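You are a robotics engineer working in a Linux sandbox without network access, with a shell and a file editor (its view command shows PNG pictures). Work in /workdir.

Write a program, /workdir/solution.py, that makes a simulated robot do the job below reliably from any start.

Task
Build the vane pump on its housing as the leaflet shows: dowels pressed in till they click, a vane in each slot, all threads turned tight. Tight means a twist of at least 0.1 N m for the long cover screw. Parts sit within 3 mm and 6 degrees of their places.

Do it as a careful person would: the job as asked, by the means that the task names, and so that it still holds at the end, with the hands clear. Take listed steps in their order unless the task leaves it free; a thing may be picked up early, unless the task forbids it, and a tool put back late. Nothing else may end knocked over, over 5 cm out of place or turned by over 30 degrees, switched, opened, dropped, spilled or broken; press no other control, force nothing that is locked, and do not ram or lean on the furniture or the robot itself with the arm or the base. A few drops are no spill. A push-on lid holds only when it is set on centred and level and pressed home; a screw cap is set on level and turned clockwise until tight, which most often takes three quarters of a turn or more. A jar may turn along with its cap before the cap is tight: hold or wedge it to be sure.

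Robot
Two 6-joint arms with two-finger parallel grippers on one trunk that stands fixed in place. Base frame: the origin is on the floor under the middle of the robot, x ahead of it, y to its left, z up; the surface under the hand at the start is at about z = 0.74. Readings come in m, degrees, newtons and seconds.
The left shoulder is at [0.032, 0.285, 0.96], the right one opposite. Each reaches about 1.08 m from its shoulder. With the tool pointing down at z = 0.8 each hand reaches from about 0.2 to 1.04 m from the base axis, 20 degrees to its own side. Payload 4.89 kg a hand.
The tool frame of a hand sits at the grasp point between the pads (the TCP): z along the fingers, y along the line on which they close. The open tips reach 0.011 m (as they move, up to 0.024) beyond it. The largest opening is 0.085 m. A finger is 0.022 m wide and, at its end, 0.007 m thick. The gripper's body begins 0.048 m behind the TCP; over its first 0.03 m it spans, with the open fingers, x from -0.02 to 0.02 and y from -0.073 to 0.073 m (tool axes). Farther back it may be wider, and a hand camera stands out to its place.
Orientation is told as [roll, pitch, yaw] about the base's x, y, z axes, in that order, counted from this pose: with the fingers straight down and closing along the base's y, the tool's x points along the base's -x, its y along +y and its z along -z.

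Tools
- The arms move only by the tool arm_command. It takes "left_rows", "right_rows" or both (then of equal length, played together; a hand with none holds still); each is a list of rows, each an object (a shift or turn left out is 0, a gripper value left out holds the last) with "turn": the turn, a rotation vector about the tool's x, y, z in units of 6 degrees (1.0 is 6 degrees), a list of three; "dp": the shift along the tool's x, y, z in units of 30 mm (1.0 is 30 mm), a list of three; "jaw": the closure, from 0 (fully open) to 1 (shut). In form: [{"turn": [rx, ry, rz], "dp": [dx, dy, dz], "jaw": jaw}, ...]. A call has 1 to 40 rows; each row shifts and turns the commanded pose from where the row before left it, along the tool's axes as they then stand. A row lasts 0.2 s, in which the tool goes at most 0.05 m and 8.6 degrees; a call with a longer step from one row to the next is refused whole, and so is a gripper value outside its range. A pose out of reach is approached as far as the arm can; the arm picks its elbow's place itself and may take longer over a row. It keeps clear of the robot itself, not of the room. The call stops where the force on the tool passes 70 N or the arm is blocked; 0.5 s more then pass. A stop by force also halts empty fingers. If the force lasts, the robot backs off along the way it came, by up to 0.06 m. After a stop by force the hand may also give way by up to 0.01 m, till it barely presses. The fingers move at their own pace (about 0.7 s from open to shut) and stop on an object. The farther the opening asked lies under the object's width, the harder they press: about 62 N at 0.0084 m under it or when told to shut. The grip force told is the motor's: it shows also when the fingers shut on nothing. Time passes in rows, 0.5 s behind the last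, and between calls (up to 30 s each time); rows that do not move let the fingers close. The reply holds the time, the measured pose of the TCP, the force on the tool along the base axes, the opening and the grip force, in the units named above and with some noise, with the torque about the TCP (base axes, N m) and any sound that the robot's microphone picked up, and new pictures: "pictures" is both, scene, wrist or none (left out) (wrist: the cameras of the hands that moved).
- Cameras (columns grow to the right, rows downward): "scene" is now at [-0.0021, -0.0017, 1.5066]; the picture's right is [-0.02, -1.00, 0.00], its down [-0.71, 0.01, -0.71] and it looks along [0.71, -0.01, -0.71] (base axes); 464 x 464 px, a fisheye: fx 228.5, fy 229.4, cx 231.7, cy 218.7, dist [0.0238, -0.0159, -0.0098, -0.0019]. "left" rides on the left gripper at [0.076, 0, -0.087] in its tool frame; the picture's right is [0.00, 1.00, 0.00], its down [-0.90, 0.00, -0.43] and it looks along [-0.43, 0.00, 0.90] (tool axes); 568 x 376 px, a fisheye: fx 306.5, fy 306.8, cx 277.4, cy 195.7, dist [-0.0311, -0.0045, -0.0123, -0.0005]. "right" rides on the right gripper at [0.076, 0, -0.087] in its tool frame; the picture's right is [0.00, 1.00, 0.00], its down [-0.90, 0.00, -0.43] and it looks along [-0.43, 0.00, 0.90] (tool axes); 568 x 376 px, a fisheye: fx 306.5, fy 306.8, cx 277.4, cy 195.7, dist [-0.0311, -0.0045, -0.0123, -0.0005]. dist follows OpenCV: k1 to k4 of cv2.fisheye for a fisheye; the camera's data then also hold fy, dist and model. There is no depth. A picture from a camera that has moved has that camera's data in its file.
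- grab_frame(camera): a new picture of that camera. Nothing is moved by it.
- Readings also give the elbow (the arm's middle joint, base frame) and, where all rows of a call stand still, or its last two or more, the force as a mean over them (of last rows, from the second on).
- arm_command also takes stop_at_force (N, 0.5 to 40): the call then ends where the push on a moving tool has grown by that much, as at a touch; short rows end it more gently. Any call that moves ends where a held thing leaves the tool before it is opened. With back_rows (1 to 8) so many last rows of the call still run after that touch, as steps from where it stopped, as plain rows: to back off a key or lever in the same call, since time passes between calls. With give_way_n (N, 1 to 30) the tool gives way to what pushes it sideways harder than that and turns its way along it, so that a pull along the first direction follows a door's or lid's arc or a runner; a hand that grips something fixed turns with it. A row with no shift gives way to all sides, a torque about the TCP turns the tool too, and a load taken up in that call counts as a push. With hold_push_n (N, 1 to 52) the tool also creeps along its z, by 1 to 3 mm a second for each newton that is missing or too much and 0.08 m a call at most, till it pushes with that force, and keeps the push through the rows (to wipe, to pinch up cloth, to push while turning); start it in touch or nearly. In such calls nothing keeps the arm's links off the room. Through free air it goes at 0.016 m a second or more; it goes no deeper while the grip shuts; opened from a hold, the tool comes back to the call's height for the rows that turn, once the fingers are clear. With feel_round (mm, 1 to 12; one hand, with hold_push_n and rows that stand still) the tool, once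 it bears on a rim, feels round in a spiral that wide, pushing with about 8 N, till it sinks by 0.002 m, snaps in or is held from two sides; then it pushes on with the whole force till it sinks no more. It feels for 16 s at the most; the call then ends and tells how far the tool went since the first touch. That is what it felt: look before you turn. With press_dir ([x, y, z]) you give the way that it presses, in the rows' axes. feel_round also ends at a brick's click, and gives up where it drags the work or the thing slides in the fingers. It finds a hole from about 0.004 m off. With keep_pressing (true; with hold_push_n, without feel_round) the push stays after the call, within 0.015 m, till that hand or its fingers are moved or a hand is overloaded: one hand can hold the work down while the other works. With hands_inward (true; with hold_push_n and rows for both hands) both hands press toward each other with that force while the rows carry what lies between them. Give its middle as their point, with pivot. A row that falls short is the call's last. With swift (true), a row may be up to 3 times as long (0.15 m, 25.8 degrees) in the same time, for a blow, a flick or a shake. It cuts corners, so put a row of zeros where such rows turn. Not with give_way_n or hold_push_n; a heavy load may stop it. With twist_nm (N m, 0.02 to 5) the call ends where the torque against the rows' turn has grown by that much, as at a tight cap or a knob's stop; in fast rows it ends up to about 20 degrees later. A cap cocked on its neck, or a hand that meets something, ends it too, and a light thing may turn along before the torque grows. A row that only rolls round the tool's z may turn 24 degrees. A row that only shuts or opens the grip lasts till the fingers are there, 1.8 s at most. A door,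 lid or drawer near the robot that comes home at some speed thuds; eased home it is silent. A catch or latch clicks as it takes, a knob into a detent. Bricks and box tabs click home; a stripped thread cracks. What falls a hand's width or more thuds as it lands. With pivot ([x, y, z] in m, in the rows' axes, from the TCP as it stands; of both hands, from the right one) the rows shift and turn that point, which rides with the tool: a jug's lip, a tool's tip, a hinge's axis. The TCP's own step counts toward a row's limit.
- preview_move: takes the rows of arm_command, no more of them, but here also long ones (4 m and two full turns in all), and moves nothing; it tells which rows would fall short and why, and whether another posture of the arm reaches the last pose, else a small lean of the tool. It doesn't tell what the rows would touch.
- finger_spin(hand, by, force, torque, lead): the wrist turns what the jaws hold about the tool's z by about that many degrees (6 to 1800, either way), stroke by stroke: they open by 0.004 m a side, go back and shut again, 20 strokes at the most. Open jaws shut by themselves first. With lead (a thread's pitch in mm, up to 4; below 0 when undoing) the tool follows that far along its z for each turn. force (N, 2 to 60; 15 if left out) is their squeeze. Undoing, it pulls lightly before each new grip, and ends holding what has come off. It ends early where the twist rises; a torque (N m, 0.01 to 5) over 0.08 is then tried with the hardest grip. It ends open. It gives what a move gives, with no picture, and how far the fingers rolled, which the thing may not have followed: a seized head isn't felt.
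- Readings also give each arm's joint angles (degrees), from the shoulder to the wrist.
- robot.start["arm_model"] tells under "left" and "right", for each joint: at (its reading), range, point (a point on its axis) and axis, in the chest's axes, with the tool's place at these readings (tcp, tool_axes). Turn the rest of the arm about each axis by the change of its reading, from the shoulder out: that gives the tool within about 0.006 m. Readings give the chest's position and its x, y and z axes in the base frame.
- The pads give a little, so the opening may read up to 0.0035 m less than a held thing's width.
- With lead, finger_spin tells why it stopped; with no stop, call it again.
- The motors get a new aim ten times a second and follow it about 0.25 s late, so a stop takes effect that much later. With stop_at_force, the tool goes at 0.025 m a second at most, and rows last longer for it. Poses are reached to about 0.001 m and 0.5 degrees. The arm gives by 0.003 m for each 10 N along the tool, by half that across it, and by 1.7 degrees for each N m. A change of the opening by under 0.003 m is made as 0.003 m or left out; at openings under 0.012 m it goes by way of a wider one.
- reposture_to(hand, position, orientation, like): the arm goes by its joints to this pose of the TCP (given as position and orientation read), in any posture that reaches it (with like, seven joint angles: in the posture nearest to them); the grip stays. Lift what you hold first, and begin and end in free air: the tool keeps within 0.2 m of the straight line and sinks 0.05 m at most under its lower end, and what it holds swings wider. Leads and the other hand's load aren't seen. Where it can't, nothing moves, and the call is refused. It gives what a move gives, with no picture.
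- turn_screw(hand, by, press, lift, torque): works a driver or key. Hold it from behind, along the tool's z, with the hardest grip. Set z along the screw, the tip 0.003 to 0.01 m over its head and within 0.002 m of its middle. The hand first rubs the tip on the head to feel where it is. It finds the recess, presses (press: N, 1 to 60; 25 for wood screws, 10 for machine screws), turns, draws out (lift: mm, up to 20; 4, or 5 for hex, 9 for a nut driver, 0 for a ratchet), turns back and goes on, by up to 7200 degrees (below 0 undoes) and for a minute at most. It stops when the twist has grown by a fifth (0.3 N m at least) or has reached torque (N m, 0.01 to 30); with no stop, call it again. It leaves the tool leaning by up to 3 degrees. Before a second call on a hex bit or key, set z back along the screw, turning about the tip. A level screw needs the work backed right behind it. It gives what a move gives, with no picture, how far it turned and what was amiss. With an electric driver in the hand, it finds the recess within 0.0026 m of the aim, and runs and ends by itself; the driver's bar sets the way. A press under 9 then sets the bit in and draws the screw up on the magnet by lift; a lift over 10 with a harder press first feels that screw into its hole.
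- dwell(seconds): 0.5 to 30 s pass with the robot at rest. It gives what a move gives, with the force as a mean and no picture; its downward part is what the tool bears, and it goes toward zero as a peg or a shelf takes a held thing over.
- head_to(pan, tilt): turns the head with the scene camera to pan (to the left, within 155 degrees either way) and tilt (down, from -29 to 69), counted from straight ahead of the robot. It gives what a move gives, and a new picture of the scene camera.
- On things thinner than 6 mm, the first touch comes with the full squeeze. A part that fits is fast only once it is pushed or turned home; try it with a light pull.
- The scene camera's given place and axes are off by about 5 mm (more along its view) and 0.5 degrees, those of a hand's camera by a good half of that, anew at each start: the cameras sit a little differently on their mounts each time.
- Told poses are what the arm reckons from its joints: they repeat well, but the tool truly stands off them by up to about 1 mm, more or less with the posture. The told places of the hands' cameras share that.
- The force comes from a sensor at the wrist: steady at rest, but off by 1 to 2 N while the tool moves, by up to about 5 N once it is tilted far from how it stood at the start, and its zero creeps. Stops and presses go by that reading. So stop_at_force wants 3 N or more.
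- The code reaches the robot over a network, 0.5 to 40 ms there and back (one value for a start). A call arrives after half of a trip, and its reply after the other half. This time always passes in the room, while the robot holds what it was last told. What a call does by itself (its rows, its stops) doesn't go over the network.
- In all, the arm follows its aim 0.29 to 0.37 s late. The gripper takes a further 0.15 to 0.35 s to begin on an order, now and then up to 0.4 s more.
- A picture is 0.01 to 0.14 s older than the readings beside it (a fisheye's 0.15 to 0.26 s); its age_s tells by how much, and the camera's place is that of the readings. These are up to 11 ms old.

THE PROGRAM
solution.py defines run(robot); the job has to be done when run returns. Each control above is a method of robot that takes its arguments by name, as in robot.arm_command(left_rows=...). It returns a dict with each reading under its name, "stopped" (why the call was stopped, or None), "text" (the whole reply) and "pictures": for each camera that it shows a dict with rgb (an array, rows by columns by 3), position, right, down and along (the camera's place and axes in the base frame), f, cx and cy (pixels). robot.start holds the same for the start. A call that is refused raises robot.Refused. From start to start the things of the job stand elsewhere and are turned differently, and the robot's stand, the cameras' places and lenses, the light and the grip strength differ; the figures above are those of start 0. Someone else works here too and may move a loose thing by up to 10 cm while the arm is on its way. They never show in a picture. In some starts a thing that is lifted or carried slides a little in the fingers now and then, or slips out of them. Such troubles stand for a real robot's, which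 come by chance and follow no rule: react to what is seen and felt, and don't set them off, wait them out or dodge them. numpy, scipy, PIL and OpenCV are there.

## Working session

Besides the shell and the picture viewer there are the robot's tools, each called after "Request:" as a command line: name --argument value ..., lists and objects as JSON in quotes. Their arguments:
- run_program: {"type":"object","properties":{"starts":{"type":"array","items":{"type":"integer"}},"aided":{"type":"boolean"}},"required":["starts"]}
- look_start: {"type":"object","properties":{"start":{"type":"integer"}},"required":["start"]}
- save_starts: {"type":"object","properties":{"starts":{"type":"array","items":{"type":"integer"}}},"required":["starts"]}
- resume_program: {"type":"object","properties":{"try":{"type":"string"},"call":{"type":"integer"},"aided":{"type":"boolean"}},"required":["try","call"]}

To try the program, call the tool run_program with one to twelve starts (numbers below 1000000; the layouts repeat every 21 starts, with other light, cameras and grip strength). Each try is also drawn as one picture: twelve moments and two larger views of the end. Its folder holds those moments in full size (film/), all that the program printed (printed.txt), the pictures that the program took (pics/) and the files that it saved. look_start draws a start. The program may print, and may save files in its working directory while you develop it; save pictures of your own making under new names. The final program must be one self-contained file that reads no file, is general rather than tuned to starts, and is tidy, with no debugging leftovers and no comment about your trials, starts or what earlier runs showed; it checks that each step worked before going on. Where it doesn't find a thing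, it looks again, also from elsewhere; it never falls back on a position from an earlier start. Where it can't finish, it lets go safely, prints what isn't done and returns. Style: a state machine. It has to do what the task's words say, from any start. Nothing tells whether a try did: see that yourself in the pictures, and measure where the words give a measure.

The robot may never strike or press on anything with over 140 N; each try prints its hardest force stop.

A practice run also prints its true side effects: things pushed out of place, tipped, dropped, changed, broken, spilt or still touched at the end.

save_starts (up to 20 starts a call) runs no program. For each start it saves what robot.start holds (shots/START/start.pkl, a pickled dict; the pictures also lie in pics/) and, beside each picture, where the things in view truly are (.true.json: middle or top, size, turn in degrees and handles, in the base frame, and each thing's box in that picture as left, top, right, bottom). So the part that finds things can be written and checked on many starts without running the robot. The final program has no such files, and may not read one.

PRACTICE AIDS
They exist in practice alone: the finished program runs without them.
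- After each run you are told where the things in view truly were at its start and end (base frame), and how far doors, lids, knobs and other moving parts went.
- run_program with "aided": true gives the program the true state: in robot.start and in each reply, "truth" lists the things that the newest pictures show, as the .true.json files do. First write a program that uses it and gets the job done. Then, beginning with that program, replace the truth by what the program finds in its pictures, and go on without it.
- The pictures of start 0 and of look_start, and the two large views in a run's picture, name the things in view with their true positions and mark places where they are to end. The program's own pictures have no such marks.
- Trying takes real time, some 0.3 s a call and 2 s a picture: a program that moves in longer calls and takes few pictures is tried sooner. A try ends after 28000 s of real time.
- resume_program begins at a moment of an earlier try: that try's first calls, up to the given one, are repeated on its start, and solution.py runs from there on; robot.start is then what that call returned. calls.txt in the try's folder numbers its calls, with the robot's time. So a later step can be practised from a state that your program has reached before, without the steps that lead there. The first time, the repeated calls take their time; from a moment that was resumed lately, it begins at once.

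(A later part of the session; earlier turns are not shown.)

```bash
cd /workdir; cat src/a_geometry.py src/b_shapes.py
```

```text
"""Builds the vane pump: finds the parts with the hand cameras, stacks them on the housing, tightens the screws.

Lengths are in mm and angles in degrees, in the robot's base frame. A pose is a 4 x 4 matrix. A part's own frame
has its origin in the middle of its underside and its x along its long side.
"""
import itertools
import re
from dataclasses import dataclass, field

import cv2
import numpy as np
from scipy import fft
from scipy.optimize import least_squares, linear_sum_assignment
from scipy.spatial.transform import Rotation

TABLE = 740.0


class Setback(Exception):
    """A step did not work out; the job looks at the bench again and goes on from what it finds."""


# ---------------------------------------------------------------------------------------------------- geometry

def pose(x=0.0, y=0.0, z=0.0, yaw=0.0, pitch=0.0, roll=0.0):
    m = np.eye(4)
    m[:3, :3] = Rotation.from_euler("xyz", [roll, pitch, yaw], degrees=True).as_matrix()
    m[:3, 3] = x, y, z
    return m


DOWN = pose(pitch=180.0)  # the tool with its fingers straight down, closing along y


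def inverse(m):
    out = np.eye(4)
    out[:3, :3] = m[:3, :3].T
    out[:3, 3] = -m[:3, :3].T @ m[:3, 3]
    return out


def carry(m, points):
    return np.asarray(points, float) @ m[:3, :3].T + m[:3, 3]


def shifted(m, shift):
    out = m.copy()
    out[:3, 3] += shift
    return out


def raised(m, height):
    return shifted(m, (0.0, 0.0, height))


def nudged(m, step):
    """The pose after a shift and a turn (six numbers) along its own axes."""
    change = np.eye(4)
    change[:3, :3] = Rotation.from_rotvec(step[3:], degrees=True).as_matrix()
    change[:3, 3] = step[:3]
    return m @ change


def step_between(a, b):
    """The shift and turn, along a's axes, that lead from a to b."""
    change = inverse(a) @ b
    return np.concatenate([change[:3, 3], Rotation.from_matrix(change[:3, :3]).as_rotvec(degrees=True)])


def wrapped(angle, period=360.0):
    return (angle + period / 2) % period - period / 2


def yaw_of(m):
    return float(np.degrees(np.arctan2(m[1, 0], m[0, 0])))


def lean_of(m):
    return float(np.degrees(np.arccos(min(abs(m[2, 2]), 1.0))))


def levelled(m):
    return pose(*m[:3, 3], yaw_of(m))


def apart(a, b):
    """How far two poses lie from each other, seen from above."""
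    return float(np.hypot(*(a[:2, 3] - b[:2, 3])))


def size(vector):
    return float(np.linalg.norm(vector))


@dataclass
class Box:
    frame: np.ndarray
    half: np.ndarray

    @staticmethod
    def spanning(xs, ys, zs):
        ends = np.sort(np.array([xs, ys, zs], float))
        return Box(pose(*ends.mean(1)), (ends[:, 1] - ends[:, 0]) / 2)

    def at(self, m):
        return Box(m @ self.frame, self.half)

    def hides(self, eye, points, margin=0.0):
        """Which of the points the box hides from the eye."""
        to_box = inverse(self.frame)
        start = carry(to_box, eye)
        way = carry(to_box, points) - start
        way[np.abs(way) < 1e-9] = 1e-9
        half = self.half + margin
        a, b = (-half - start) / way, (half - start) / way
        enter, leave = np.minimum(a, b).max(-1), np.maximum(a, b).min(-1)
        return (enter < leave) & (leave > 0) & (enter < 1)

    def distance(self, points):
        """From the box's surface; below zero inside it."""
        q = np.abs(carry(inverse(self.frame), points)) - self.half
        return np.linalg.norm(np.maximum(q, 0), axis=-1) + np.minimum(q.max(-1), 0)

    def lattice(self, spacing):
        axes = [np.linspace(-h, h, int(np.ceil(2 * h / spacing)) + 1) for h in self.half]
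        return carry(self.frame, np.stack(np.meshgrid(*axes), -1).reshape(-1, 3))


def block(length, width, bottom, top, x=0.0, y=0.0):
    return Box.spanning((x - length / 2, x + length / 2), (y - width / 2, y + width / 2), (bottom, top))


# ------------------------------------------------------------------------------------------- shapes of the things
# An edge is a list of rows (x, y, z, tx, ty, tz): points with the edge's direction there.

def arc(x, y, z, radius, first=0.0, last=360.0, radius_y=None, spacing=2.5):
    radius_y = radius_y or radius
    count = max(int(np.radians(last - first) * radius / spacing), int((last - first) / 26), 2)
    a = np.radians(first + (last - first) * (np.arange(count) + 0.5) / count)
    along = np.stack([-radius * np.sin(a), radius_y * np.cos(a), 0 * a], 1)
    points = np.stack([x + radius * np.cos(a), y + radius_y * np.sin(a), z + 0 * a], 1)
    return np.hstack([points, along / np.linalg.norm(along, axis=1, keepdims=True)])


def line(a, b, spacing=3.0):
    a, b = np.array(a, float), np.array(b, float)
    count = max(int(size(b - a) / spacing), 2)
    points = a + (b - a) * ((np.arange(count) + 0.5) / count)[:, None]
    return np.hstack([points, np.tile((b - a) / size(b - a), (count, 1))])


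def edges_at(m, edges):
    return np.hstack([carry(m, edges[:, :3]), edges[:, 3:] @ m[:3, :3].T])


def all_round(edges, times):
    return np.vstack([edges_at(pose(yaw=360 * i / times), edges) for i in range(times)])


def outline(length, width, z, corner, spacing=3.0):
    a, b = length / 2, width / 2
    half = [line((a, corner - b, z), (a, b - corner, z), spacing), line((a - corner, b, z), (corner - a, b, z), spacing)]
    if corner > 3:
        half += [arc(a - corner, b - corner, z, corner, 0, 90), arc(corner - a, b - corner, z, corner, 90, 180)]
    return all_round(np.vstack(half), 2)


DOWEL_HOLES = ((34.0, -16.0), (-34.0, 16.0))
SCREW_HOLES = ((37.0, 4.0), (-37.0, -4.0))


def face(z, dowel_radius, screw_radius, length=91.6, width=57.6):
    """What all the stacked parts have in common: the outline and the four holes."""
    return np.vstack([outline(length, width, z, 15.0)] + [arc(x, y, z, dowel_radius) for x, y in DOWEL_HOLES]
                     + [arc(x, y, z, screw_radius) for x, y in SCREW_HOLES])


def ports(z):
    return all_round(np.vstack([arc(0, 0, z, 17.0, 28, 62), arc(0, 0, z, 22.0, 28, 62)]), 4)


def rotor_face(z):
    sides = [line((9.0, y, z), (20.0, y, z), 1.5) for y in (-2.85, 2.85)]
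    return all_round(np.vstack(sides + [arc(0, 0, z, 20.8, 11, 49, spacing=2.0)]), 6)


def cuboid(length, width, top, bottom):
    uprights = [line((x, y, bottom), (x, y, top), 1.5)
                for x in (-length / 2, length / 2) for y in (-width / 2, width / 2)]
    return np.vstack(uprights + [outline(length, width, bottom, 0.3, 1.0)])


@dataclass
class Rod:
    """An upright cylinder on a shape's axis. Its outline depends on where it is seen from."""
    radius: float
    bottom: float
    top: float
    foot: bool = False  # whether its lower rim stands out
    crown: bool = False  # whether its upper rim does

    def outline(self, eye):
        toward = np.degrees(np.arctan2(eye[1], eye[0]))
        spread = np.degrees(np.arccos(min(self.radius / (np.hypot(eye[0], eye[1]) + 1e-9), 1.0)))
        edges = [edges_at(pose(yaw=toward + turn), line((self.radius, 0, self.bottom), (self.radius, 0, self.top), 2.0))
                 for turn in (-spread, spread)]
        if self.foot:
            edges.append(arc(0, 0, self.bottom, self.radius, toward - 80, toward + 80, spacing=1.2))
        if self.crown:
            edges.append(arc(0, 0, self.top, self.radius, toward + 100, toward + 260, spacing=1.2))
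        return np.vstack(edges)


@dataclass(eq=False)
class Shape:
    name: str
    face: np.ndarray  # the edges in the plane by which it is searched for
    solids: list  # boxes that hold all of it
    period: float = 180.0  # it looks the same after this turn; 0 if it is round
    more: list = field(default_factory=list)  # edges in other planes
    rods: list = field(default_factory=list)
    cores: list = field(default_factory=list)  # boxes inside it that hide some of its own edges

    def __post_init__(self):
        self.edges = np.vstack([self.face] + self.more)
        self.radius = float(np.hypot(self.edges[:, 0], self.edges[:, 1]).max())
        self.height = max(box.frame[2, 3] + box.half[2] for box in self.solids)

    def seen_from(self, eye):
        return np.vstack([self.edges] + [rod.outline(eye) for rod in self.rods])


def rounded_core(bottom, top):
    return [block(91, 36, bottom, top - 0.3), block(83, 49, bottom, top - 0.3), block(70, 57, bottom, top - 0.3)]


def round_solid(radius, bottom, top):
    return [block(2 * radius, 1.16 * radius, bottom, top).at(pose(yaw=yaw)) for yaw in (0, 60, 120)]


def round_core(radius, bottom, top):
    return [block(1.8 * radius, 0.8 * radius, bottom, top - 0.3).at(pose(yaw=yaw)) for yaw in (0, 45, 90, 135)]


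FLANGE = [outline(124, 80, 7, 8.0, 4.0)] + [arc(x, y, 7, 3.15) for x in (-54, 54) for y in (-32, 32)]
HOUSING = Shape("housing", np.vstack([face(34, 3.15, 2.95, 92, 58), ports(34), arc(0, 0, 34, 12.25)]),
                [block(124, 80, 0, 7), block(92, 58, 0, 34), block(131, 26, 7, 33)], more=FLANGE,
                cores=rounded_core(7, 34) + [block(131, 24, 8, 31)])
PLATE = Shape("port plate", np.vstack([face(8, 4.3, 3.4), ports(8), arc(0, 0, 8, 6.45)]), [block(92, 58, 0, 8)])
RING = Shape("cam ring", np.vstack([face(20, 4.3, 3.4), arc(0, 0, 20, 26.1, radius_y=21.65)]), [block(92, 58, 0, 20)])
COVER = Shape("cover", face(10, 4.3, 3.4), [block(92, 58, 0, 10), block(30, 30, 0, 24)],
              more=[arc(0, 0, 24, 14.0)], cores=round_core(14, 10, 24))
ROTOR = Shape("rotor", rotor_face(38.7), [block(42, 42, 19, 38.7)] + round_solid(6, 0, 51), period=60.0,
              more=[arc(0, 0, 51, 4.83)], cores=round_core(6, 38.7, 50))
SEAL = Shape("lip seal", np.vstack([arc(0, 0, 8, r, spacing=2.0) for r in (7.2, 10.0)]), [block(24, 24, 0, 8)],
             period=0.0, rods=[Rod(12.0, 0.0, 8.0, foot=True, crown=True)])
DOWEL = Shape("dowel", arc(0, 0, 46, 2.7, spacing=1.0), round_solid(4, 0, 46), period=0.0,
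              rods=[Rod(4.0, 10.0, 44.7, foot=True), Rod(3.0, 0.5, 5.0, foot=True)])
VANE = Shape("vane", outline(12, 5, 20, 0.3, 1.0), [block(12, 5, 0, 20)], more=[cuboid(12, 5, 20, 0)],
             cores=[block(11.6, 4.6, 0.2, 19.8)])
SCREW = Shape("screw", arc(0, 0, 48, 5.25, spacing=1.0), [block(11, 11, 45, 49), block(6, 6, 0, 49)], period=0.0,
              rods=[Rod(2.7, 0.5, 42.0, foot=True)], cores=round_core(4.5, 45, 47.5))
DOWEL_RACK = Shape("dowel rack", outline(124, 48, 23, 4.0), [block(124, 48, 0, 23)])
VANE_RACK = Shape("vane rack", outline(116, 72, 12, 4.0), [block(116, 72, 0, 12)])
SCREW_RACK = Shape("screw rack", outline(73, 28.5, 32, 4.5), [block(73, 29, 0, 32)])
DRIVER = Shape("driver in its stand", outline(105, 70, 70, 1.0), [block(105, 70, 0, 70), block(46, 60, 70, 120),
                                                                   block(44, 44, 70, 228)], cores=[block(42, 42, 85, 226)])
```

```bash
cd /workdir; cat src/c_vision.py
```

```text
# ------------------------------------------------------------------------------------------------------ vision

def told_place(picture):
    u, _, vt = np.linalg.svd(np.array([picture["right"], picture["down"], picture["along"]], float).T)
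    m = pose(*1000 * np.asarray(picture["position"]))
    m[:3, :3] = u @ vt
    return m


class View:
    """One picture of a hand camera. `mount` corrects the camera's told place; `screens` are boxes in its way."""

    def __init__(self, picture, told, mount, screens):
        self.rgb = picture["rgb"].astype(np.float32)
        self.told = told
        self.focal = np.array([picture["f"], picture["fy"]])
        self.centre = np.array([picture["cx"], picture["cy"]])
        self.dist = picture["dist"]
        self.mount = mount
        self.screens = screens

    @property
    def frame(self):
        return nudged(self.told, self.mount)

    def pixels(self, points, frame=None):
        q = carry(inverse(self.frame if frame is None else frame), points)
        off_axis = np.hypot(q[..., 0], q[..., 1]) + 1e-9
        t = np.minimum(np.arctan2(off_axis, q[..., 2]), 1.3)
        k, t2 = self.dist, t * t
        bent = t * (1 + t2 * (k[0] + t2 * (k[1] + t2 * (k[2] + t2 * k[3]))))
        return q[..., :2] * (bent / off_axis)[..., None] * self.focal + self.centre

    def sees(self, points, boxes=(), border=6):
        uv = self.pixels(points)
        height, width = self.rgb.shape[:2]
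        seen = (uv > border).all(-1) & (uv[..., 0] < width - border) & (uv[..., 1] < height - border)
        seen &= np.linalg.norm((uv - self.centre) / self.focal, axis=-1) < 0.93
        eye = self.frame[:3, 3]
        for box in itertools.chain(self.screens, boxes):
            seen &= ~box.hides(eye, points)
        return seen

    def colours(self, uv):
        uv = np.atleast_2d(uv.astype(np.float32))
        return cv2.remap(self.rgb, uv[..., 0], uv[..., 1], cv2.INTER_CUBIC, borderMode=cv2.BORDER_REPLICATE).clip(0)

    def plan(self, grid):
        """The picture laid onto a grid of points, and which of them it shows."""
        coarse = self.sees(grid[::3, ::3]).astype(np.uint8)
        seen = cv2.resize(cv2.erode(coarse, np.ones((3, 3))), grid.shape[1::-1], interpolation=cv2.INTER_NEAREST)
        return self.colours(self.pixels(grid)), seen > 0

    def trace(self, edges, reach):
        """Looks across each edge point for the strongest step of colour: its pixel, the normal, found or not."""
        uv = self.pixels(edges[:, :3])
        along = self.pixels(edges[:, :3] + 0.1 * edges[:, 3:]) - uv
        along /= np.linalg.norm(along, axis=1, keepdims=True) + 1e-9
        normal = np.stack([-along[:, 1], along[:, 0]], 1)
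        offsets = np.arange(-reach - 1, reach + 1.01, 0.25)
        across = uv[:, None] + offsets[:, None] * normal[:, None]
        profile = sum(self.colours(across + side * along[:, None]) for side in (-0.7, 0.0, 0.7)) / 3
        step = np.linalg.norm(profile[:, 6:] - profile[:, :-6], axis=2)
        offsets = offsets[3:-3]
        best = np.argmax(step[:, 1:-1] * (1 - 0.3 * (offsets[1:-1] / reach) ** 2), 1) + 1
        before, peak, after = (step[np.arange(len(best)), best + i] for i in (-1, 0, 1))
        found = (peak >= 0.98 * np.maximum(before, after)) & (peak > 18) & (best > 1) & (best < len(offsets) - 2)
        fine = np.clip(0.5 * (before - after) / np.minimum(before - 2 * peak + after, -1e-6), -1, 1)
        return uv + (offsets[best] + 0.25 * fine)[:, None] * normal, normal, found


@dataclass
class Match:
    pose: np.ndarray
    support: float  # the share of the edge points in view that the pictures confirm
    seen: float  # the share of the edge points that the best picture has in view


ON_TABLE = (30.0, 30.0, 0.3, 0.05, 0.05, 30.0)  # how far a fit may move a thing along and about its axes
MOUNT_PLAY = np.array([3.0, 3.0, 4.0, 0.4, 0.4, 0.4])


def fit(views, shape, guess, play=ON_TABLE, reaches=(5, 3, 2, 1.5), boxes=(), pivot=np.eye(4), calibrate=False):
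    """Moves the shape about `pivot` till its edges lie on the pictures'; with `calibrate`, the camera's mount too."""
    mount = views[0].mount
    spread = np.concatenate([play, MOUNT_PLAY] if calibrate else [play])
    unknown = np.concatenate([np.zeros(6), mount])[:len(spread)]
    start, back = guess @ pivot, inverse(pivot)

    def misses(x, traces):
        m = nudged(start, x[:6]) @ back
        return np.concatenate([
            ((view.pixels(carry(m, points), nudged(view.told, x[6:]) if calibrate else None) - uv) * normal).sum(1)
            for view, points, uv, normal in traces])

    for reach in reaches:
        m = nudged(start, unknown[:6]) @ back
        cores = [core.at(m) for core in shape.cores] + list(boxes)
        traces, in_view, seen_best = [], 0, 0.0
        for view in views:
            own = shape.seen_from(carry(inverse(m), view.frame[:3, 3]))
            edges = edges_at(m, own)
            seen = view.sees(edges[:, :3], cores)
            if seen.sum() >= 6:
                uv, normal, found = view.trace(edges[seen], reach)
                traces.append((view, own[seen][found, :3], uv[found], normal[found]))
                in_view, seen_best = in_view + seen.sum(), max(seen_best, seen.mean())
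        if sum(len(trace[1]) for trace in traces) < 6:
            return Match(guess, 0.0, seen_best)
        miss = misses(unknown, traces)
        slopes = np.stack([(misses(unknown + 0.01 * e, traces) - miss) / 0.01 for e in np.eye(len(spread))], 1)
        change = np.zeros(len(spread))
        for _ in range(6):
            weight = 1 / (1 + ((miss + slopes @ change) / (0.3 * reach)) ** 2) ** 2
            normal_matrix = slopes.T @ (slopes * weight[:, None]) + np.diag(spread ** -2.0)
            change = -np.linalg.solve(normal_matrix, slopes.T @ (weight * miss) + unknown / spread ** 2)
        unknown = unknown + change
        if calibrate:
            mount[:] = unknown[6:]
    m = nudged(start, unknown[:6]) @ back
    if not shape.period:
        m = m @ pose(yaw=-step_between(guess, m)[5])
    return Match(m, (np.abs(miss + slopes @ change) < 0.7).sum() / in_view, seen_best)


def plan_grid(xs, ys, z, cell):
    x, y = np.meshgrid(np.arange(*xs, cell), np.arange(*ys, cell), indexing="ij")
    return np.stack([x, y, np.full_like(x, z)], -1)


def edge_field(views, grid):
    """Per grid point, the direction of the edge that the views agree on, as a complex number of twice its angle."""
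    total, weights = 0.0, 1e-9
    for view in views:
        image, seen = view.plan(grid)
        gx, gy = (cv2.Scharr(image, cv2.CV_32F, *order) / 32 for order in ((0, 1), (1, 0)))
        doubled = (gx * gx - gy * gy).sum(-1) + 2j * (gx * gy).sum(-1)
        offset = view.frame[:3, 3] - grid
        weight = seen * (100 * offset[..., 2] / (offset ** 2).sum(-1)) ** 2
        total = total + weight * doubled / (np.abs(doubled) + 200)
        weights = weights + weight
    return (total / weights).astype(np.complex64)


def search(views, shape, xs, ys, base=TABLE, cell=1.5, count=4):
    """The likeliest poses of a level shape whose middle lies in the given ranges, each with its score."""
    pad = shape.radius + 5
    planes = []
    for z in np.unique(shape.edges[:, 2]):
        grid = plan_grid((xs[0] - pad, xs[1] + pad), (ys[0] - pad, ys[1] + pad), base + z, cell)
        padded = [fft.next_fast_len(n) for n in grid.shape[:2]]
        blur = np.exp(-2 * (0.6 * np.pi) ** 2 * np.add.outer(*(fft.fftfreq(n) ** 2 for n in padded)), dtype=np.float32)
        planes.append((shape.edges[shape.edges[:, 2] == z], blur * fft.fft2(edge_field(views, grid), padded)))
    turns = max(int(np.radians(shape.period) * shape.radius / (2 * cell)), 1)
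    best, best_yaw = np.full(padded, -1.0), np.zeros(padded)
    for yaw in np.arange(turns) * shape.period / turns:
        product = 0
        for edges, spectrum in planes:
            edges = edges_at(pose(yaw=yaw), edges)
            stencil = np.zeros(padded, np.complex64)
            np.add.at(stencil, tuple(np.round(edges[:, :2].T / cell).astype(int)), -(edges[:, 3] + 1j * edges[:, 4]) ** 2)
            product = product + spectrum * fft.fft2(stencil).conj()
        score = fft.ifft2(product).real / len(shape.edges)
        best_yaw[score > best] = yaw
        best = np.maximum(best, score)
    best = best[:grid.shape[0], :grid.shape[1]]
    best[(np.abs(grid[..., :2] - [np.mean(xs), np.mean(ys)]) > [np.ptp(xs) / 2, np.ptp(ys) / 2]).any(-1)] = -1
    guesses = []
    while len(guesses) < count and best.max() > 0.1:
        at = np.unravel_index(best.argmax(), best.shape)
        guesses.append((float(best[at]), pose(*grid[at][:2], base, best_yaw[at])))
        best[np.linalg.norm(grid - grid[at], axis=-1) < 0.6 * shape.radius] = -1
    return guesses


def search_near(views, shape, guess, within):
    """The likeliest pose that close to the guess, turned as little as its symmetry allows; None if there is none."""
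    cell = max(min(size(view.frame[:3, 3] - guess[:3, 3]) for view in views) / 300, shape.radius / 50)
    found = search(views, shape, *(guess[i, 3] + np.array([-within, within]) for i in (0, 1)), guess[2, 3], cell, 1)
    if not found:
        return None
    m = found[0][1]
    return pose(*m[:3, 3], yaw_of(guess) + (wrapped(yaw_of(m) - yaw_of(guess), shape.period) if shape.period else 0))


def find_mount(views, shape, guess, boxes):
    """Sets the camera's mount so that all views agree on where the standing shape is, and tells where that is."""
    mount, sights = views[0].mount, []
    for view in views:
        m = search_near([view], shape, guess, 14.0)
        match = fit([view], shape, guess if m is None else m, play=(5, 5, 6, 1, 1, 3), boxes=boxes)
        points = shape.edges[::6, :3]
        points = points[view.sees(carry(match.pose, points), boxes)]
        if match.support > 0.5:
            sights.append((view, points, view.pixels(carry(match.pose, points))))
    if len(sights) < 4:
        return Match(guess, 0.0, 0.0)

    def misses(x):
        m = nudged(guess, x[:6])
        return np.concatenate([x / np.concatenate([ON_TABLE, MOUNT_PLAY])] + [
            (view.pixels(carry(m, points), nudged(view.told, x[6:])) - uv).ravel() for view, points, uv in sights])

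    x = least_squares(misses, np.concatenate([np.zeros(6), mount]), loss="soft_l1").x
    mount[:] = x[6:]
    return fit(views, shape, pose(*nudged(guess, x[:6])[:2, 3], guess[2, 3], yaw_of(guess) + x[5]),
               play=(5, 5, 0.1, 0.2, 0.2, 5), reaches=(3, 2, 1.5), boxes=boxes, calibrate=True)
```

```bash
cd /workdir; cat src/d_hand.py src/e_bench.py
```

```text
# ------------------------------------------------------------------------------------------- the hand and the arm

FULL_OPENING = 85.2
UPPER_ARM, FOREARM = 425.0, 392.0
LONGEST_STRETCH = 808.0  # from the shoulder to the wrist, with the elbow still a little bent


def tip_reach(opening):
    """How far the fingertips stand out beyond the TCP."""
    return -32.5 + float(np.sqrt(57.15 ** 2 - (opening / 2 - 6) ** 2))


def fingers(opening, margin=0.0):
    """The fingers and their links as boxes in the tool's frame."""
    h, tip, m = opening / 2, tip_reach(opening), margin
    parts = []
    for side in (-1, 1):
        parts += [Box.spanning((-11 - m, 11 + m), (side * (h - m), side * (h + 7 + m)), (tip - 38, tip + m)),
                  Box.spanning((-7 - m, 7 + m), (side * h, side * (h + 14 + m)), (tip - 45, tip - 9 + m)),
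                  Box.spanning((-19, 19), (side * (h - m), side * (h + 18)), (tip - 70, tip - 47 + m)),
                  Box.spanning((-10, 10), (side * h, side * (h + 35)), (tip - 70, tip - 44 + m)),
                  Box.spanning((-10, 10), (side * h * 0.6, side * min(h + 52, 73)), (-80, tip - 57))]
    return parts + [Box.spanning((-20, 20), (-40, 40), (-80, -50))]


def hand_balls(opening):
    """The hand as balls (x, y, z, radius) in the tool's frame."""
    h, tip = opening / 2, tip_reach(opening)
    balls = [(80, 0, -100, 30), (45, 0, -112, 26), (0, 0, -110, 44), (0, 0, -150, 44), (0, 0, -195, 44)]
    for side in (-1, 1):
        balls += [(x, side * (h + y), tip - z, 1.5) for x in (-11, -4, 4, 11) for y in (0.5, 7) for z in (0, 9, 22, 36)]
        balls += [(x, side * (h + 14), tip - z, 1.5) for x in (-7, 7) for z in (9, 22, 36)]
        balls += [(0, side * (h + 16), tip - 62, 23), (0, side * min(h + 36, 56), -72, 22), (0, side * 18, -78, 30)]
    return np.array(balls, float)


@dataclass
class Posture:
    """How an arm stands to bring its tool to a pose."""
    stretch: float
    heading: float
    twist: float  # of the last joint
    balls: np.ndarray

    @staticmethod
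    def of(side, tool):
        shoulder = np.array([60.0, 420.0 * side, 960.0])
        hand = tool[:3, 3] - 242 * tool[:3, 2]
        x, y, _ = hand - shoulder
        heading = np.arctan2(y, x) + side * np.arcsin(134 / max(np.hypot(x, y), 140))
        ahead, across = np.array([np.cos(heading), np.sin(heading), 0]), np.array([-np.sin(heading), np.cos(heading), 0])
        link = np.cross(tool[:3, 2], across)
        link /= size(link)
        wrist = hand - 100 * link
        outer = wrist + 127 * side * across
        along, up = (wrist - shoulder) @ ahead, wrist[2] - shoulder[2]
        stretch = float(np.hypot(along, up))
        lift = np.arctan2(up, along) + np.arccos(min((stretch ** 2 + UPPER_ARM ** 2 - FOREARM ** 2)
                                                     / (2 * stretch * UPPER_ARM), 1.0))
        elbow = shoulder + UPPER_ARM * (np.cos(lift) * ahead + (0, 0, np.sin(lift)))
        centres = np.vstack([np.linspace(hand, wrist, 4), np.linspace(wrist, outer, 4), np.linspace(outer, elbow, 10)])
        twist = np.degrees(np.arctan2(-tool[:3, 1] @ link, -tool[:3, 0] @ link))
        return Posture(stretch, float(np.degrees(heading)), float(twist), np.c_[centres, np.full(len(centres), 50.0)])

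    @property
    def possible(self):
        return self.stretch < LONGEST_STRETCH and abs(self.twist) < 165


def backed(tool, distance):
    return nudged(tool, (0.0, 0.0, -distance, 0.0, 0.0, 0.0))


class Arm:
    """One arm with its gripper and camera, moved by poses instead of rows."""

    def __init__(self, robot, hand):
        self.robot, self.hand = robot, hand
        self.side = 1 if hand == "left" else -1
        self.mount = np.zeros(6)  # how the camera sits off its told place
        self.level = 0.0  # how far the told heights lie over the true ones
        self.calibrated = False
        self.held = None
        self.clicks = 0
        self.read(robot.start)
        self.take_aim()
        self.camera = inverse(self.at) @ told_place(robot.start["pictures"][hand])

    def read(self, reply):
        roll, pitch, yaw = reply[f"{self.hand}_orientation"]
        x, y, z = 1000 * np.array(reply[f"{self.hand}_position"])
        self.at = pose(x, y, z - self.level, yaw, pitch, roll) @ DOWN
        self.opening = 1000 * reply[f"{self.hand}_opening"]
        self.force = np.array(reply[f"{self.hand}_contact_force"])
        self.reply = reply

    def take_aim(self):
        """After a stop the arm aims about where it stands; the next landings tell more exactly where."""
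        self.aim, self.landings = self.at, 1

    def posture(self, tool):
        return Posture.of(self.side, tool)

    def between(self, a, b, stride=40.0, turn=7.0):
        """Poses along a straight way, turning the way that keeps the last joint off its stops."""
        tilts, yaws = [], []
        for m in (a, b):
            axis = np.cross((0, 0, -1), m[:3, 2])
            tilts.append(axis / (size(axis) + 1e-12) * np.degrees(np.arccos(np.clip(-m[2, 2], -1, 1))))
            upright = Rotation.from_rotvec(-tilts[-1], degrees=True).as_matrix() @ m[:3, :3] @ DOWN[:3, :3]
            heading = self.posture(m).heading
            yaws.append(heading + wrapped(yaw_of(upright) - heading))
        count = int(max(size(b[:3, 3] - a[:3, 3]) / stride, np.hypot(size(tilts[1] - tilts[0]), yaws[1] - yaws[0]) / turn))
        way = []
        for t in np.linspace(0, 1, count + 2)[1:]:
            m = nudged(pose(*(a[:3, 3] + t * (b[:3, 3] - a[:3, 3]))), (0, 0, 0, *(tilts[0] + t * (tilts[1] - tilts[0]))))
            way.append(m @ pose(yaw=yaws[0] + t * (yaws[1] - yaws[0])) @ DOWN)
        return way

    def play(self, way, opening=None, **options):
        """Runs through the poses, a row for each. False if the robot stopped on the way."""
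        rows = []
        for m in way:
            step = step_between(self.aim, m)
            rows.append({"dp": (step[:3] / 30).tolist(), "turn": (step[3:] / 6).tolist()})
            self.aim = m
        if opening is not None:
            rows[0]["jaw"] = float(np.clip(1 - opening / FULL_OPENING, 0, 1))
        for first in range(0, len(rows), 40):
            self.read(self.robot.arm_command(**{f"{self.hand}_rows": rows[first:first + 40]}, **options))
            self.clicks += len(re.findall(r"heard:.*(?:snap|click)", self.reply["text"]))
            if self.reply["stopped"]:
                self.take_aim()
                return False
        return True

    def move(self, *stops, opening=None, stride=40.0):
        """Goes through free air by way of the poses."""
        way = []
        for stop in stops:
            way += self.between(way[-1] if way else self.aim, stop, stride) + [stop]
        if not self.play(way + way[-1:] * 2, opening):  # the still rows let the arm come to rest before a picture
            raise Setback(f"the {self.hand} arm was stopped: {self.reply['stopped']}")
        self.landings = 1 if size(self.aim[:3, 3] - self.at[:3, 3]) > 1.5 else self.landings + 1
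        self.aim = nudged(self.aim, step_between(self.aim, self.at) / self.landings)

    def settle(self, target, within=0.3, tries=6, tip=30.0):
        """Lands on the pose anew till the point `tip` ahead of the TCP lies close to its place."""
        def miss():
            return size((carry(self.at, (0, 0, tip)) - carry(target, (0, 0, tip)))[:2])

        if size(step_between(self.aim, target)) > 0.3:
            self.move(raised(target, 4.0), target)
        for attempt in range(tries):
            if miss() < within * (1 + attempt / tries):
                break
            self.move(shifted(target, (2.5 * np.cos(2.4 * attempt), 2.5 * np.sin(2.4 * attempt), 4.0)), target)
        trace(f"   settle {attempt} miss {miss():.2f} {np.round(step_between(target, self.at), 2)}")  # dev

    def feel(self, shift, force=5.0, stride=3.0):
        """Shifts the tool till it touches something. False if it went all the way without."""
        start, landings, way = self.aim, self.landings, np.array(shift) / size(shift)
        if self.play(self.between(start, shifted(start, shift), stride), stop_at_force=force):
            return False
        self.aim, self.landings = shifted(start, way * ((self.at[:3, 3] - start[:3, 3]) @ way)), min(landings, 4)
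        return True

    def press(self, force, rows=8, feel_round=None):
        """Pushes down with that force, giving way to the sides or feeling round for a hole, and eases off again."""
        down = (-self.aim[2, :3]).tolist()
        options = {"feel_round": feel_round} if feel_round else {"give_way_n": 2}
        self.play([self.aim] * rows, hold_push_n=force, press_dir=down, **options)
        self.play([self.aim] * 8, hold_push_n=2, press_dir=down, give_way_n=1)
        self.take_aim()

    def push_straight(self, home, least, most=56.0):
        """Pushes down with the fingertips till a click, till they bear at the height `home` with the force `least`,
        or up to the force `most`. The arm bends sideways under the load, so each step first makes up for that."""
        start, tip, clicks = self.aim, (0, 0, tip_reach(self.opening)), self.clicks
        touched, unloaded = carry(self.at, tip), self.force
        for _ in range(16):
            step = 0.8 * (touched - carry(self.at, tip)) + 0.1 * (self.force - unloaded)
            step[2] = -3.2
            if not self.play([shifted(self.aim, step / 2)] + [shifted(self.aim, step)] * 3):
                break
            trace(f"      push {np.round(carry(self.at, tip) - touched, 1)} {self.force}")  # dev
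            is_home = carry(self.at, tip)[2] < home + 0.8
            if self.clicks > clicks or self.force[2] > (least if is_home else most):
                break
        height = carry(self.at, tip)[2]
        self.move(raised(start, 3.0), stride=5.0)
        return height - home

    def grip(self, opening):
        self.play([self.aim], opening)

    def look(self):
        picture = self.robot.grab_frame(camera=self.hand)["pictures"][self.hand]
        return View(picture, self.at @ self.camera, self.mount, [box.at(self.at) for box in fingers(self.opening, 1.5)])


# --------------------------------------------------------------------------------------------------- the bench

BENCH_X, BENCH_Y = (590.0, 1190.0), (-640.0, 640.0)  # where things are searched for
TALLEST = TABLE + 280.0  # anything unknown on the bench is taken to be this high


@dataclass(eq=False)
class Thing:
    shape: Shape
    pose: np.ndarray
    place: np.ndarray = None  # its pose in the housing's frame, once it is built in
    grip: np.ndarray = None  # the tool's pose in its frame, while it is held
    rack: "Thing" = None  # what it stands in, if anything

    def boxes(self):
        return [box.at(self.pose) for box in self.shape.solids]


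class Bench:
    """What is known to stand on the bench, and how far a hand keeps off it."""
    CELL = 5.0

    def __init__(self):
        self.things = []
        self.grid = plan_grid((450.0, 1350.0), (-800.0, 800.0), TABLE, self.CELL)
        self.room = np.full(self.grid.shape[:2], 1000.0)  # the distance to the nearest unknown thing
        self.top = np.ones(self.grid.shape[:2])  # the distance to the nearest place that is not bench top

    def all(self, shape):
        return [thing for thing in self.things if thing.shape is shape]

    def one(self, shape):
        return next(iter(self.all(shape)), None)

    def shift(self, thing, m):
        """Notes a standing thing's new pose; what stands in it goes along."""
        m = pose(*m[:2, 3], thing.pose[2, 3], yaw_of(m))
        for other in self.things:
            if other.rack is thing or (other.place is not None and thing.shape is HOUSING):
                other.pose = m @ inverse(thing.pose) @ other.pose
        thing.pose = m

    def boxes(self, ignore=()):
        return [box for thing in self.things if thing not in ignore and thing.grip is None for box in thing.boxes()]

    def chart(self, groups):
        """Marks as taken whatever is neither the top's own colour nor a known thing."""
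        known = [Box(box.frame, box.half + 9) for box in self.boxes()]
        bare, other, hidden = (np.zeros(self.grid.shape[:2], bool) for _ in range(3))
        for views in groups:
            colour = top_colour(views)
            for view in views:
                image, seen = view.plan(self.grid)
                behind = np.any([box.hides(view.frame[:3, 3], self.grid) for box in known], 0)
                bare |= seen & ~behind & is_top(image, colour)
                other |= seen & ~behind & ~is_top(image, colour)
                hidden |= seen & behind
        top = (bare | hidden & ~other).astype(np.uint8)
        top = cv2.morphologyEx(cv2.morphologyEx(top, cv2.MORPH_OPEN, np.ones((3, 3))), cv2.MORPH_CLOSE, np.ones((4, 4)))
        _, labels, stats, _ = cv2.connectedComponentsWithStats(top)
        top = (labels == 1 + stats[1:, cv2.CC_STAT_AREA].argmax()).astype(np.uint8)
        between_sides = (np.cumsum(top, 1) > 0) & (np.cumsum(top[:, ::-1], 1)[:, ::-1] > 0)
        far = self.grid[..., 0] > 1000
        taken = (top == 0) & (np.cumsum(top, 0) > 12) & (between_sides | far)
        taken = cv2.morphologyEx(taken.astype(np.uint8), cv2.MORPH_OPEN, np.ones((4, 4)))
        self.room = self.CELL * cv2.distanceTransform(1 - taken, cv2.DIST_L2, 5)
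        self.top = self.CELL * cv2.distanceTransform(top, cv2.DIST_L2, 5)

    def cells(self, points):
        index = np.round((points[..., :2] - self.grid[0, 0, :2]) / self.CELL).astype(int)
        return tuple(np.clip(index[..., i], 0, self.room.shape[i] - 1) for i in (0, 1))

    def clearance(self, balls, ignore=()):
        centres, radii = balls[:, :3], balls[:, 3]
        unknown = np.hypot(self.room[self.cells(centres)], np.maximum(centres[:, 2] - TALLEST, 0))
        gaps = [unknown - 5, centres[:, 2] - TABLE + 1.2] + [box.distance(centres) for box in self.boxes(ignore)]
        return float((np.min(gaps, 0) - radii).min())

    def allows(self, arm, way, opening, ignore=(), margin=0.0, load=()):
        """Whether the arm can take all these poses without touching anything; `load` are more balls on the tool."""
        hand = np.vstack([hand_balls(opening), *load])
        balls = []
        for tool in way:
            posture = arm.posture(tool)
            if not posture.possible:
                return False
            balls += [posture.balls, np.c_[carry(tool, hand[:, :3]), hand[:, 3]]]
        return self.clearance(np.vstack(balls), ignore) > margin

    def route(self, arm, goal, opening):
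        """The stops of a clear way to the pose, or None."""
        start, load = arm.aim, []
        if arm.held:
            points = np.vstack([box.at(inverse(arm.held.grip)).lattice(12.0) for box in arm.held.shape.solids])
            load = [np.c_[points, np.zeros(len(points))]]

        def over(m, height, draw_in):
            toward = np.array([60.0, 420.0 * arm.side, m[2, 3]]) - m[:3, 3]
            return shifted(m, draw_in * toward / size(toward) + (0, 0, max(height - m[2, 3], 0)))

        routes = [[goal]] + [[over(start, height, a), over(goal, height, b), goal]
                             for a, b in ((0, 0), (0, 60), (60, 0), (60, 60), (150, 150))
                             for height in (TABLE + 130, TABLE + 190, TABLE + 270, TABLE + 340)]
        for stops in routes:
            way = [m for a, b in zip([start] + stops, stops) for m in arm.between(a, b, 12.0, 6.0)]
            inner = [m for m in way if min(size(m[:3, 3] - end[:3, 3]) for end in (start, goal)) > 30]
            if self.allows(arm, way, opening, margin=-1.0, load=load) and (
                    not inner or self.allows(arm, inner, opening, margin=10.0, load=load)):
                return [b for a, b in zip([start] + stops, stops) if b is goal or size(step_between(a, b)) > 1]
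        return None
```

```bash
cd /workdir; cat src/f_finding.py src/g_handling.py
```

```text
# ------------------------------------------------------------------------------------------------ finding things

LOOSE = (HOUSING, SEAL, PLATE, RING, ROTOR, COVER)
RACKS = (DOWEL_RACK, VANE_RACK, SCREW_RACK)
STOCK = {  # what each rack holds, and where
    DOWEL_RACK: (DOWEL, [pose(x, 0, 13) for x in (-46, -12)]),
    VANE_RACK: (VANE, [pose(x, y, 4, 90) for y in (20, -20) for x in (40, 0, -40)]),
    SCREW_RACK: (SCREW, [pose(x, 0, 4) for x in (20, -20)]),
}


def hues(colours):
    """The shares of red and of blue, counted from grey."""
    return colours[..., ::2] / (colours.sum(-1, keepdims=True) + 1) - 1 / 3


def top_colour(views):
    """The colour of the bench top, which fills most of the middle of the work area."""
    grid = plan_grid((680.0, 1000.0), (-400.0, 400.0), TABLE, 5.0)
    return np.median(np.vstack([image[seen] for image, seen in (view.plan(grid) for view in views)]), 0)


def is_top(colours, top):
    alike = np.linalg.norm(hues(colours) - hues(top), axis=-1) < 0.7 * size(hues(top)) + 0.01
    return alike & (colours.sum(-1) > 0.5 * top.sum())


def stands_alone(views, shape, m, top):
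    """Near 1 if the bench top shows all round the shape's footprint and nowhere under it."""
    foot = shape.solids[0]
    (a, b), turns = foot.half[:2], np.linspace(0, 2 * np.pi, 40, endpoint=False)
    rim = np.stack([np.cos(turns), np.sin(turns)], 1)
    rim /= ((rim ** 6).sum(1) ** (1 / 6))[:, None]
    shares = []
    for half, z in (((0.75 * a, 0.75 * b), foot.frame[2, 3] + foot.half[2]), ((a + 16, b + 16), 0.0)):
        points = carry(m, np.c_[rim * half, np.full(len(rim), z)])
        seen = np.array([view.sees(points, [box.at(m) for box in shape.solids] if z == 0 else ()) for view in views])
        bare = np.array([is_top(view.colours(view.pixels(points))[0], top) for view in views]) & seen
        shares.append((bare.any(0) if z == 0 else bare.sum(0) > seen.sum(0) / 2).sum() / max(seen.any(0).sum(), 1))
    return (1 - 0.5 * shares[0]) * shares[1]


def find_driver(views):
    """The driver's body is the one thing over the bench that is far bluer than the top."""
    blue = max(2 * hues(top_colour(views))[1], 0.11)
    votes = 0.0
    for height in (160, 185, 210):
        grid = plan_grid(BENCH_X, BENCH_Y, TABLE + height, 4.0)
        for image, seen in (view.plan(grid) for view in views):
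            votes = votes + seen * np.where((hues(image)[..., 1] > blue) & (image.mean(-1) > 45), 1.0, -1.0)
    votes = cv2.blur(votes, (11, 11))
    x, y, _ = grid[np.unravel_index(votes.argmax(), votes.shape)]
    stands = search(views, DRIVER, (x - 15, x + 15), (y - 15, y + 15), count=1) if votes.max() > 1.2 else []
    trace(f"   driver votes {votes.max():.1f} at {x:.0f} {y:.0f} {[round(s[0], 2) for s in stands]}")  # dev
    return stands[0][1] if stands else None


def recognise(groups, shapes, xs=BENCH_X, ys=BENCH_Y):
    """Gives each shape the likeliest place, no two the same. `groups` holds the views, a list for each camera."""
    sites, best = [], {}
    for views in groups:
        top = top_colour(views)
        eyes = [view.frame[1, 3] for view in views]
        near = max(ys[0], min(eyes) - 200), min(ys[1], max(eyes) + 200)
        for row, shape in enumerate(shapes):
            for score, guess in search(views, shape, xs, near, count=5):
                score *= 0.3 + 0.7 * stands_alone(views, shape, guess, top)
                site = next((i for i, other in enumerate(sites) if apart(other, guess) < 30), len(sites))
                if site == len(sites):
                    sites.append(guess)
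                if score > best.get((row, site), (0.0,))[0]:
                    best[row, site] = score, guess, views
    scores = np.zeros((len(shapes), len(sites) + len(shapes)))
    for at, (score, _, _) in best.items():
        scores[at] = score
    found = {}
    for at in zip(*linear_sum_assignment(scores, maximize=True)):
        trace(f"   {shapes[at[0]].name}: {scores[at]:.2f} of {np.round(np.sort(scores[at[0]])[::-1][:3], 2)}")  # dev
        if scores[at] > 0.25:
            shape, (_, guess, views) = shapes[at[0]], best[at]
            m = fit(views, shape, guess, play=(5, 5, 3, 0.05, 0.05, 5), reaches=(2, 1.5)).pose
            found[shape] = pose(*m[:2, 3], TABLE, yaw_of(m))
    return found


def brightness(views, points):
    values = np.concatenate([view.colours(view.pixels(points))[0][view.sees(points)].mean(-1) for view in views])
    return float(values.mean()) if len(values) else np.nan


# ------------------------------------------------------------------------------------------------ handling parts

@dataclass
class Hold:
    """How a kind of part is taken between the pads."""
    width: float
    floor: float  # the fingertips' height over its underside
    ceiling: float  # where the gripped stretch ends
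    squeeze: float = 10.0  # how far under its width the jaws are sent
    spare: float = 14.0  # how much wider they come to it
    round: bool = False
    offsets: tuple = (0.0,)  # of the fingers' middle from its own, across the closing line

    def grips(self):
        """The tool's poses in the part's frame that take it, each with what speaks against it."""
        yaws = range(0, 360, 20) if self.round else (0, 180)
        pitches = [0] + [sign * pitch for pitch in range(6, 40, 4) for sign in (-1, 1)]
        for yaw, pitch, roll, offset in itertools.product(yaws, pitches, (0,) if self.round else (0, -4, 4), self.offsets):
            sine, cosine = np.sin(np.radians(abs(pitch))), np.cos(np.radians(pitch))
            from_corner = min(11 * cosine, (self.ceiling - self.floor) * cosine / (2.5 * sine + 1e-9))
            ahead = -np.sign(pitch) * (11 * cosine - from_corner)
            height = self.floor + 11 * sine + self.width / 2 * np.sin(np.radians(abs(roll)))
            tips = pose(offset) @ pose(yaw=yaw) @ pose(ahead, 0, height, 0, pitch, roll) @ DOWN
            yield backed(tips, tip_reach(self.width)), abs(pitch) + 5 * abs(roll)


HOLDS = {
    HOUSING: Hold(58.0, 12.0, 34.0, spare=24.0),
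    SEAL: Hold(24.0, 2.5, 8.0, squeeze=3.0, round=True),
    DOWEL: Hold(8.0, 15.0, 45.0, round=True),
    PLATE: Hold(57.6, 1.8, 8.0),
    RING: Hold(57.6, 4.0, 20.0),
    ROTOR: Hold(12.0, 40.2, 50.0, round=True),
    VANE: Hold(5.0, 13.0, 20.0, spare=11.0, offsets=(3.0,)),
    COVER: Hold(57.6, 1.8, 10.0),
    SCREW: Hold(10.5, 42.0, 49.0, round=True),
}
CLOSE_LOOKS = ((35, 0, 100), (60, 0, 150), (20, 0, 130), (0, 0, 100), (-20, 0, 130))  # a target, in the tool's frame


def turned_alike(shape, m):
    """All the poses in which the shape looks the same."""
    return [m @ pose(yaw=yaw) for yaw in np.arange(0, 360, shape.period or 15.0)]


def aimed(orientation, target, spot):
    """The tool's pose of that orientation which has the target at `spot` in its own frame."""
    m = orientation.copy()
    m[:3, 3] = np.asarray(target) - m[:3, :3] @ spot
    return m


class Workplace:
    """Both arms at the bench: they look at things, take them and put them down."""

    def __init__(self, robot):
        self.robot = robot
        self.arms = [Arm(robot, "left"), Arm(robot, "right")]
        self.bench = Bench()

    def park(self, arm):
        rest = pose(550.0, 450.0 * arm.side, TABLE + 340) @ DOWN
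        if size(step_between(arm.aim, rest)) > 5:
            arm.move(*(self.bench.route(arm, rest, arm.opening) or [raised(arm.aim, max(rest[2, 3] - arm.aim[2, 3], 0)), rest]))

    def travel(self, arm, goal, opening=None):
        """Takes the tool to the pose on a clear way, with the other arm out of the way."""
        for other in self.arms:
            if other is not arm:
                self.park(other)
        stops = self.bench.route(arm, goal, max(arm.opening, opening or 0))
        if stops is None:
            raise Setback(f"the {arm.hand} arm has no clear way")
        arm.move(*stops, opening=opening)

    def look(self, arm):
        view = arm.look()
        if arm.held:
            arm.held.pose = arm.at @ inverse(arm.held.grip)
        return view

    def in_the_way(self, arm, *ignore):
        """The boxes that may hide something from this arm's camera."""
        held = [Box(box.frame, box.half + 1.5) for box in arm.held.boxes()] if arm.held and arm.held not in ignore else []
        return held + [Box(box.frame, box.half - 0.4) for box in self.bench.boxes(ignore)]

    def vantage(self, arm, target, orientation, spots=CLOSE_LOOKS):
        """The poses that the arm can get to and look at the target from."""
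        for spot in spots:
            m = aimed(orientation, target, spot)
            if self.bench.route(arm, m, arm.opening):
                yield m

    def locate(self, arm, thing, view, within=0.0):
        """Measures a standing thing anew, searching `within` that far for it first. False if it is not there."""
        guess = search_near([view], thing.shape, thing.pose, within) if within else thing.pose
        if guess is None:
            return False
        play = ON_TABLE if arm.calibrated else (30.0, 30.0, 5.0, 0.5, 0.5, 30.0)
        match = fit([view], thing.shape, guess, play=play, reaches=(4, 3, 2, 1.5), boxes=self.in_the_way(arm, thing))
        trace(f"   locate {thing.shape.name} {show(match.pose)} moved {np.round(step_between(thing.pose, match.pose)[[0, 1, 5]], 2)} sup {match.support:.2f}")  # dev
        if match.support < 0.4 or match.seen < 0.25:
            return False
        self.bench.shift(thing, match.pose)
        return True

    def plan(self, thing, goals, arms=None):
        """The arm, grip and goal by which the thing gets to one of the goals, or None."""
        hold = HOLDS[thing.shape]
        options = []
        for arm, (grip, cost) in itertools.product(arms or self.arms, hold.grips()):
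            posture = arm.posture(thing.pose @ grip)
            if posture.possible:
                options.append((cost + 0.04 * abs(posture.twist) + 0.1 * max(posture.stretch - 740, 0), len(options), arm, grip))
        for _, _, arm, grip in sorted(options):
            take = thing.pose @ grip
            if self.bench.allows(arm, [take, raised(take, 25), raised(take, 60), backed(take, 70)],
                                 hold.width + hold.spare, [thing]):
                for goal in sorted(goals, key=lambda m: abs(arm.posture(m @ grip).twist)):
                    way = [raised(goal @ grip, height) for height in (0, 30, 70)]
                    if self.bench.allows(arm, way, hold.width + 6, [thing], margin=-1.0):
                        return arm, grip, goal
        return None

    def take(self, arm, thing, grip):
        """Looks at the thing on the way down to it, grips it and lifts it clear."""
        hold = HOLDS[thing.shape]
        self.travel(arm, backed(thing.pose @ grip, 70), hold.width + hold.spare)
        if not self.locate(arm, thing.rack or thing, self.look(arm), within=14.0):
            raise Setback(f"the {thing.shape.name} is not where it was")
        gap = hold.ceiling - hold.floor + 8 + thing.shape.height - hold.ceiling
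        arm.move(raised(thing.pose @ grip, gap))
        if not self.locate(arm, thing, self.look(arm)):
            raise Setback(f"the {thing.shape.name} is not where it was")
        target = thing.pose @ grip
        arm.settle(raised(target, gap), within=0.6)
        if arm.feel(target[:3, 3] - arm.aim[:3, 3], force=6.0, stride=5.0) and arm.at[2, 3] > target[2, 3] + 1.5:
            arm.move(raised(arm.at, gap + 10))
            raise Setback(f"the fingers met something at the {thing.shape.name}")
        off = step_between(target, arm.at) * (1, 0, 1, 0, 1, 0)
        arm.grip(hold.width - hold.squeeze)
        trace(f"   gripped {thing.shape.name} opening {arm.opening:.1f} off {np.round(off, 2)} F {arm.force}")  # dev
        if not hold.width - 4 < arm.opening < hold.width + 1.5:
            arm.grip(hold.width + hold.spare)
            arm.move(raised(arm.at, gap + 10))
            raise Setback(f"the {thing.shape.name} is not between the fingers")
        thing.grip, thing.rack, arm.held = nudged(grip, off), None, thing
        arm.move(raised(arm.aim, 45), stride=15.0)

    def check_grip(self, arm, view):
        """Measures how the held thing lies between the pads."""
        thing, hold = arm.held, HOLDS[arm.held.shape]
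        pivot = thing.grip.copy()
        pivot[:3, 3] = 0, 0, (hold.floor + hold.ceiling) / 2
        match = fit([view], thing.shape, thing.pose, play=(1.0, 0.3, 0.3, 0.3, 1.0, 0.3), pivot=pivot, reaches=(4, 3, 2, 1.5))
        trace(f"   in hand {np.round(step_between(thing.pose @ pivot, match.pose @ pivot), 2)} {match.support:.2f}")  # dev
        return match

    def release(self, arm, widen):
        thing = arm.held
        thing.pose = arm.at @ inverse(thing.grip)
        arm.grip(HOLDS[thing.shape].width + widen)
        thing.grip, arm.held = None, None

    def set_down(self, arm, goal):
        """Stands the held thing on the bench."""
        thing = arm.held
        self.travel(arm, raised(goal, 12) @ thing.grip)
        arm.feel((0, 0, -17), force=5.0, stride=1.5)
        self.release(arm, HOLDS[thing.shape].spare)
        thing.pose = pose(*thing.pose[:2, 3], TABLE, yaw_of(thing.pose))
        arm.move(raised(arm.aim, 45))
```

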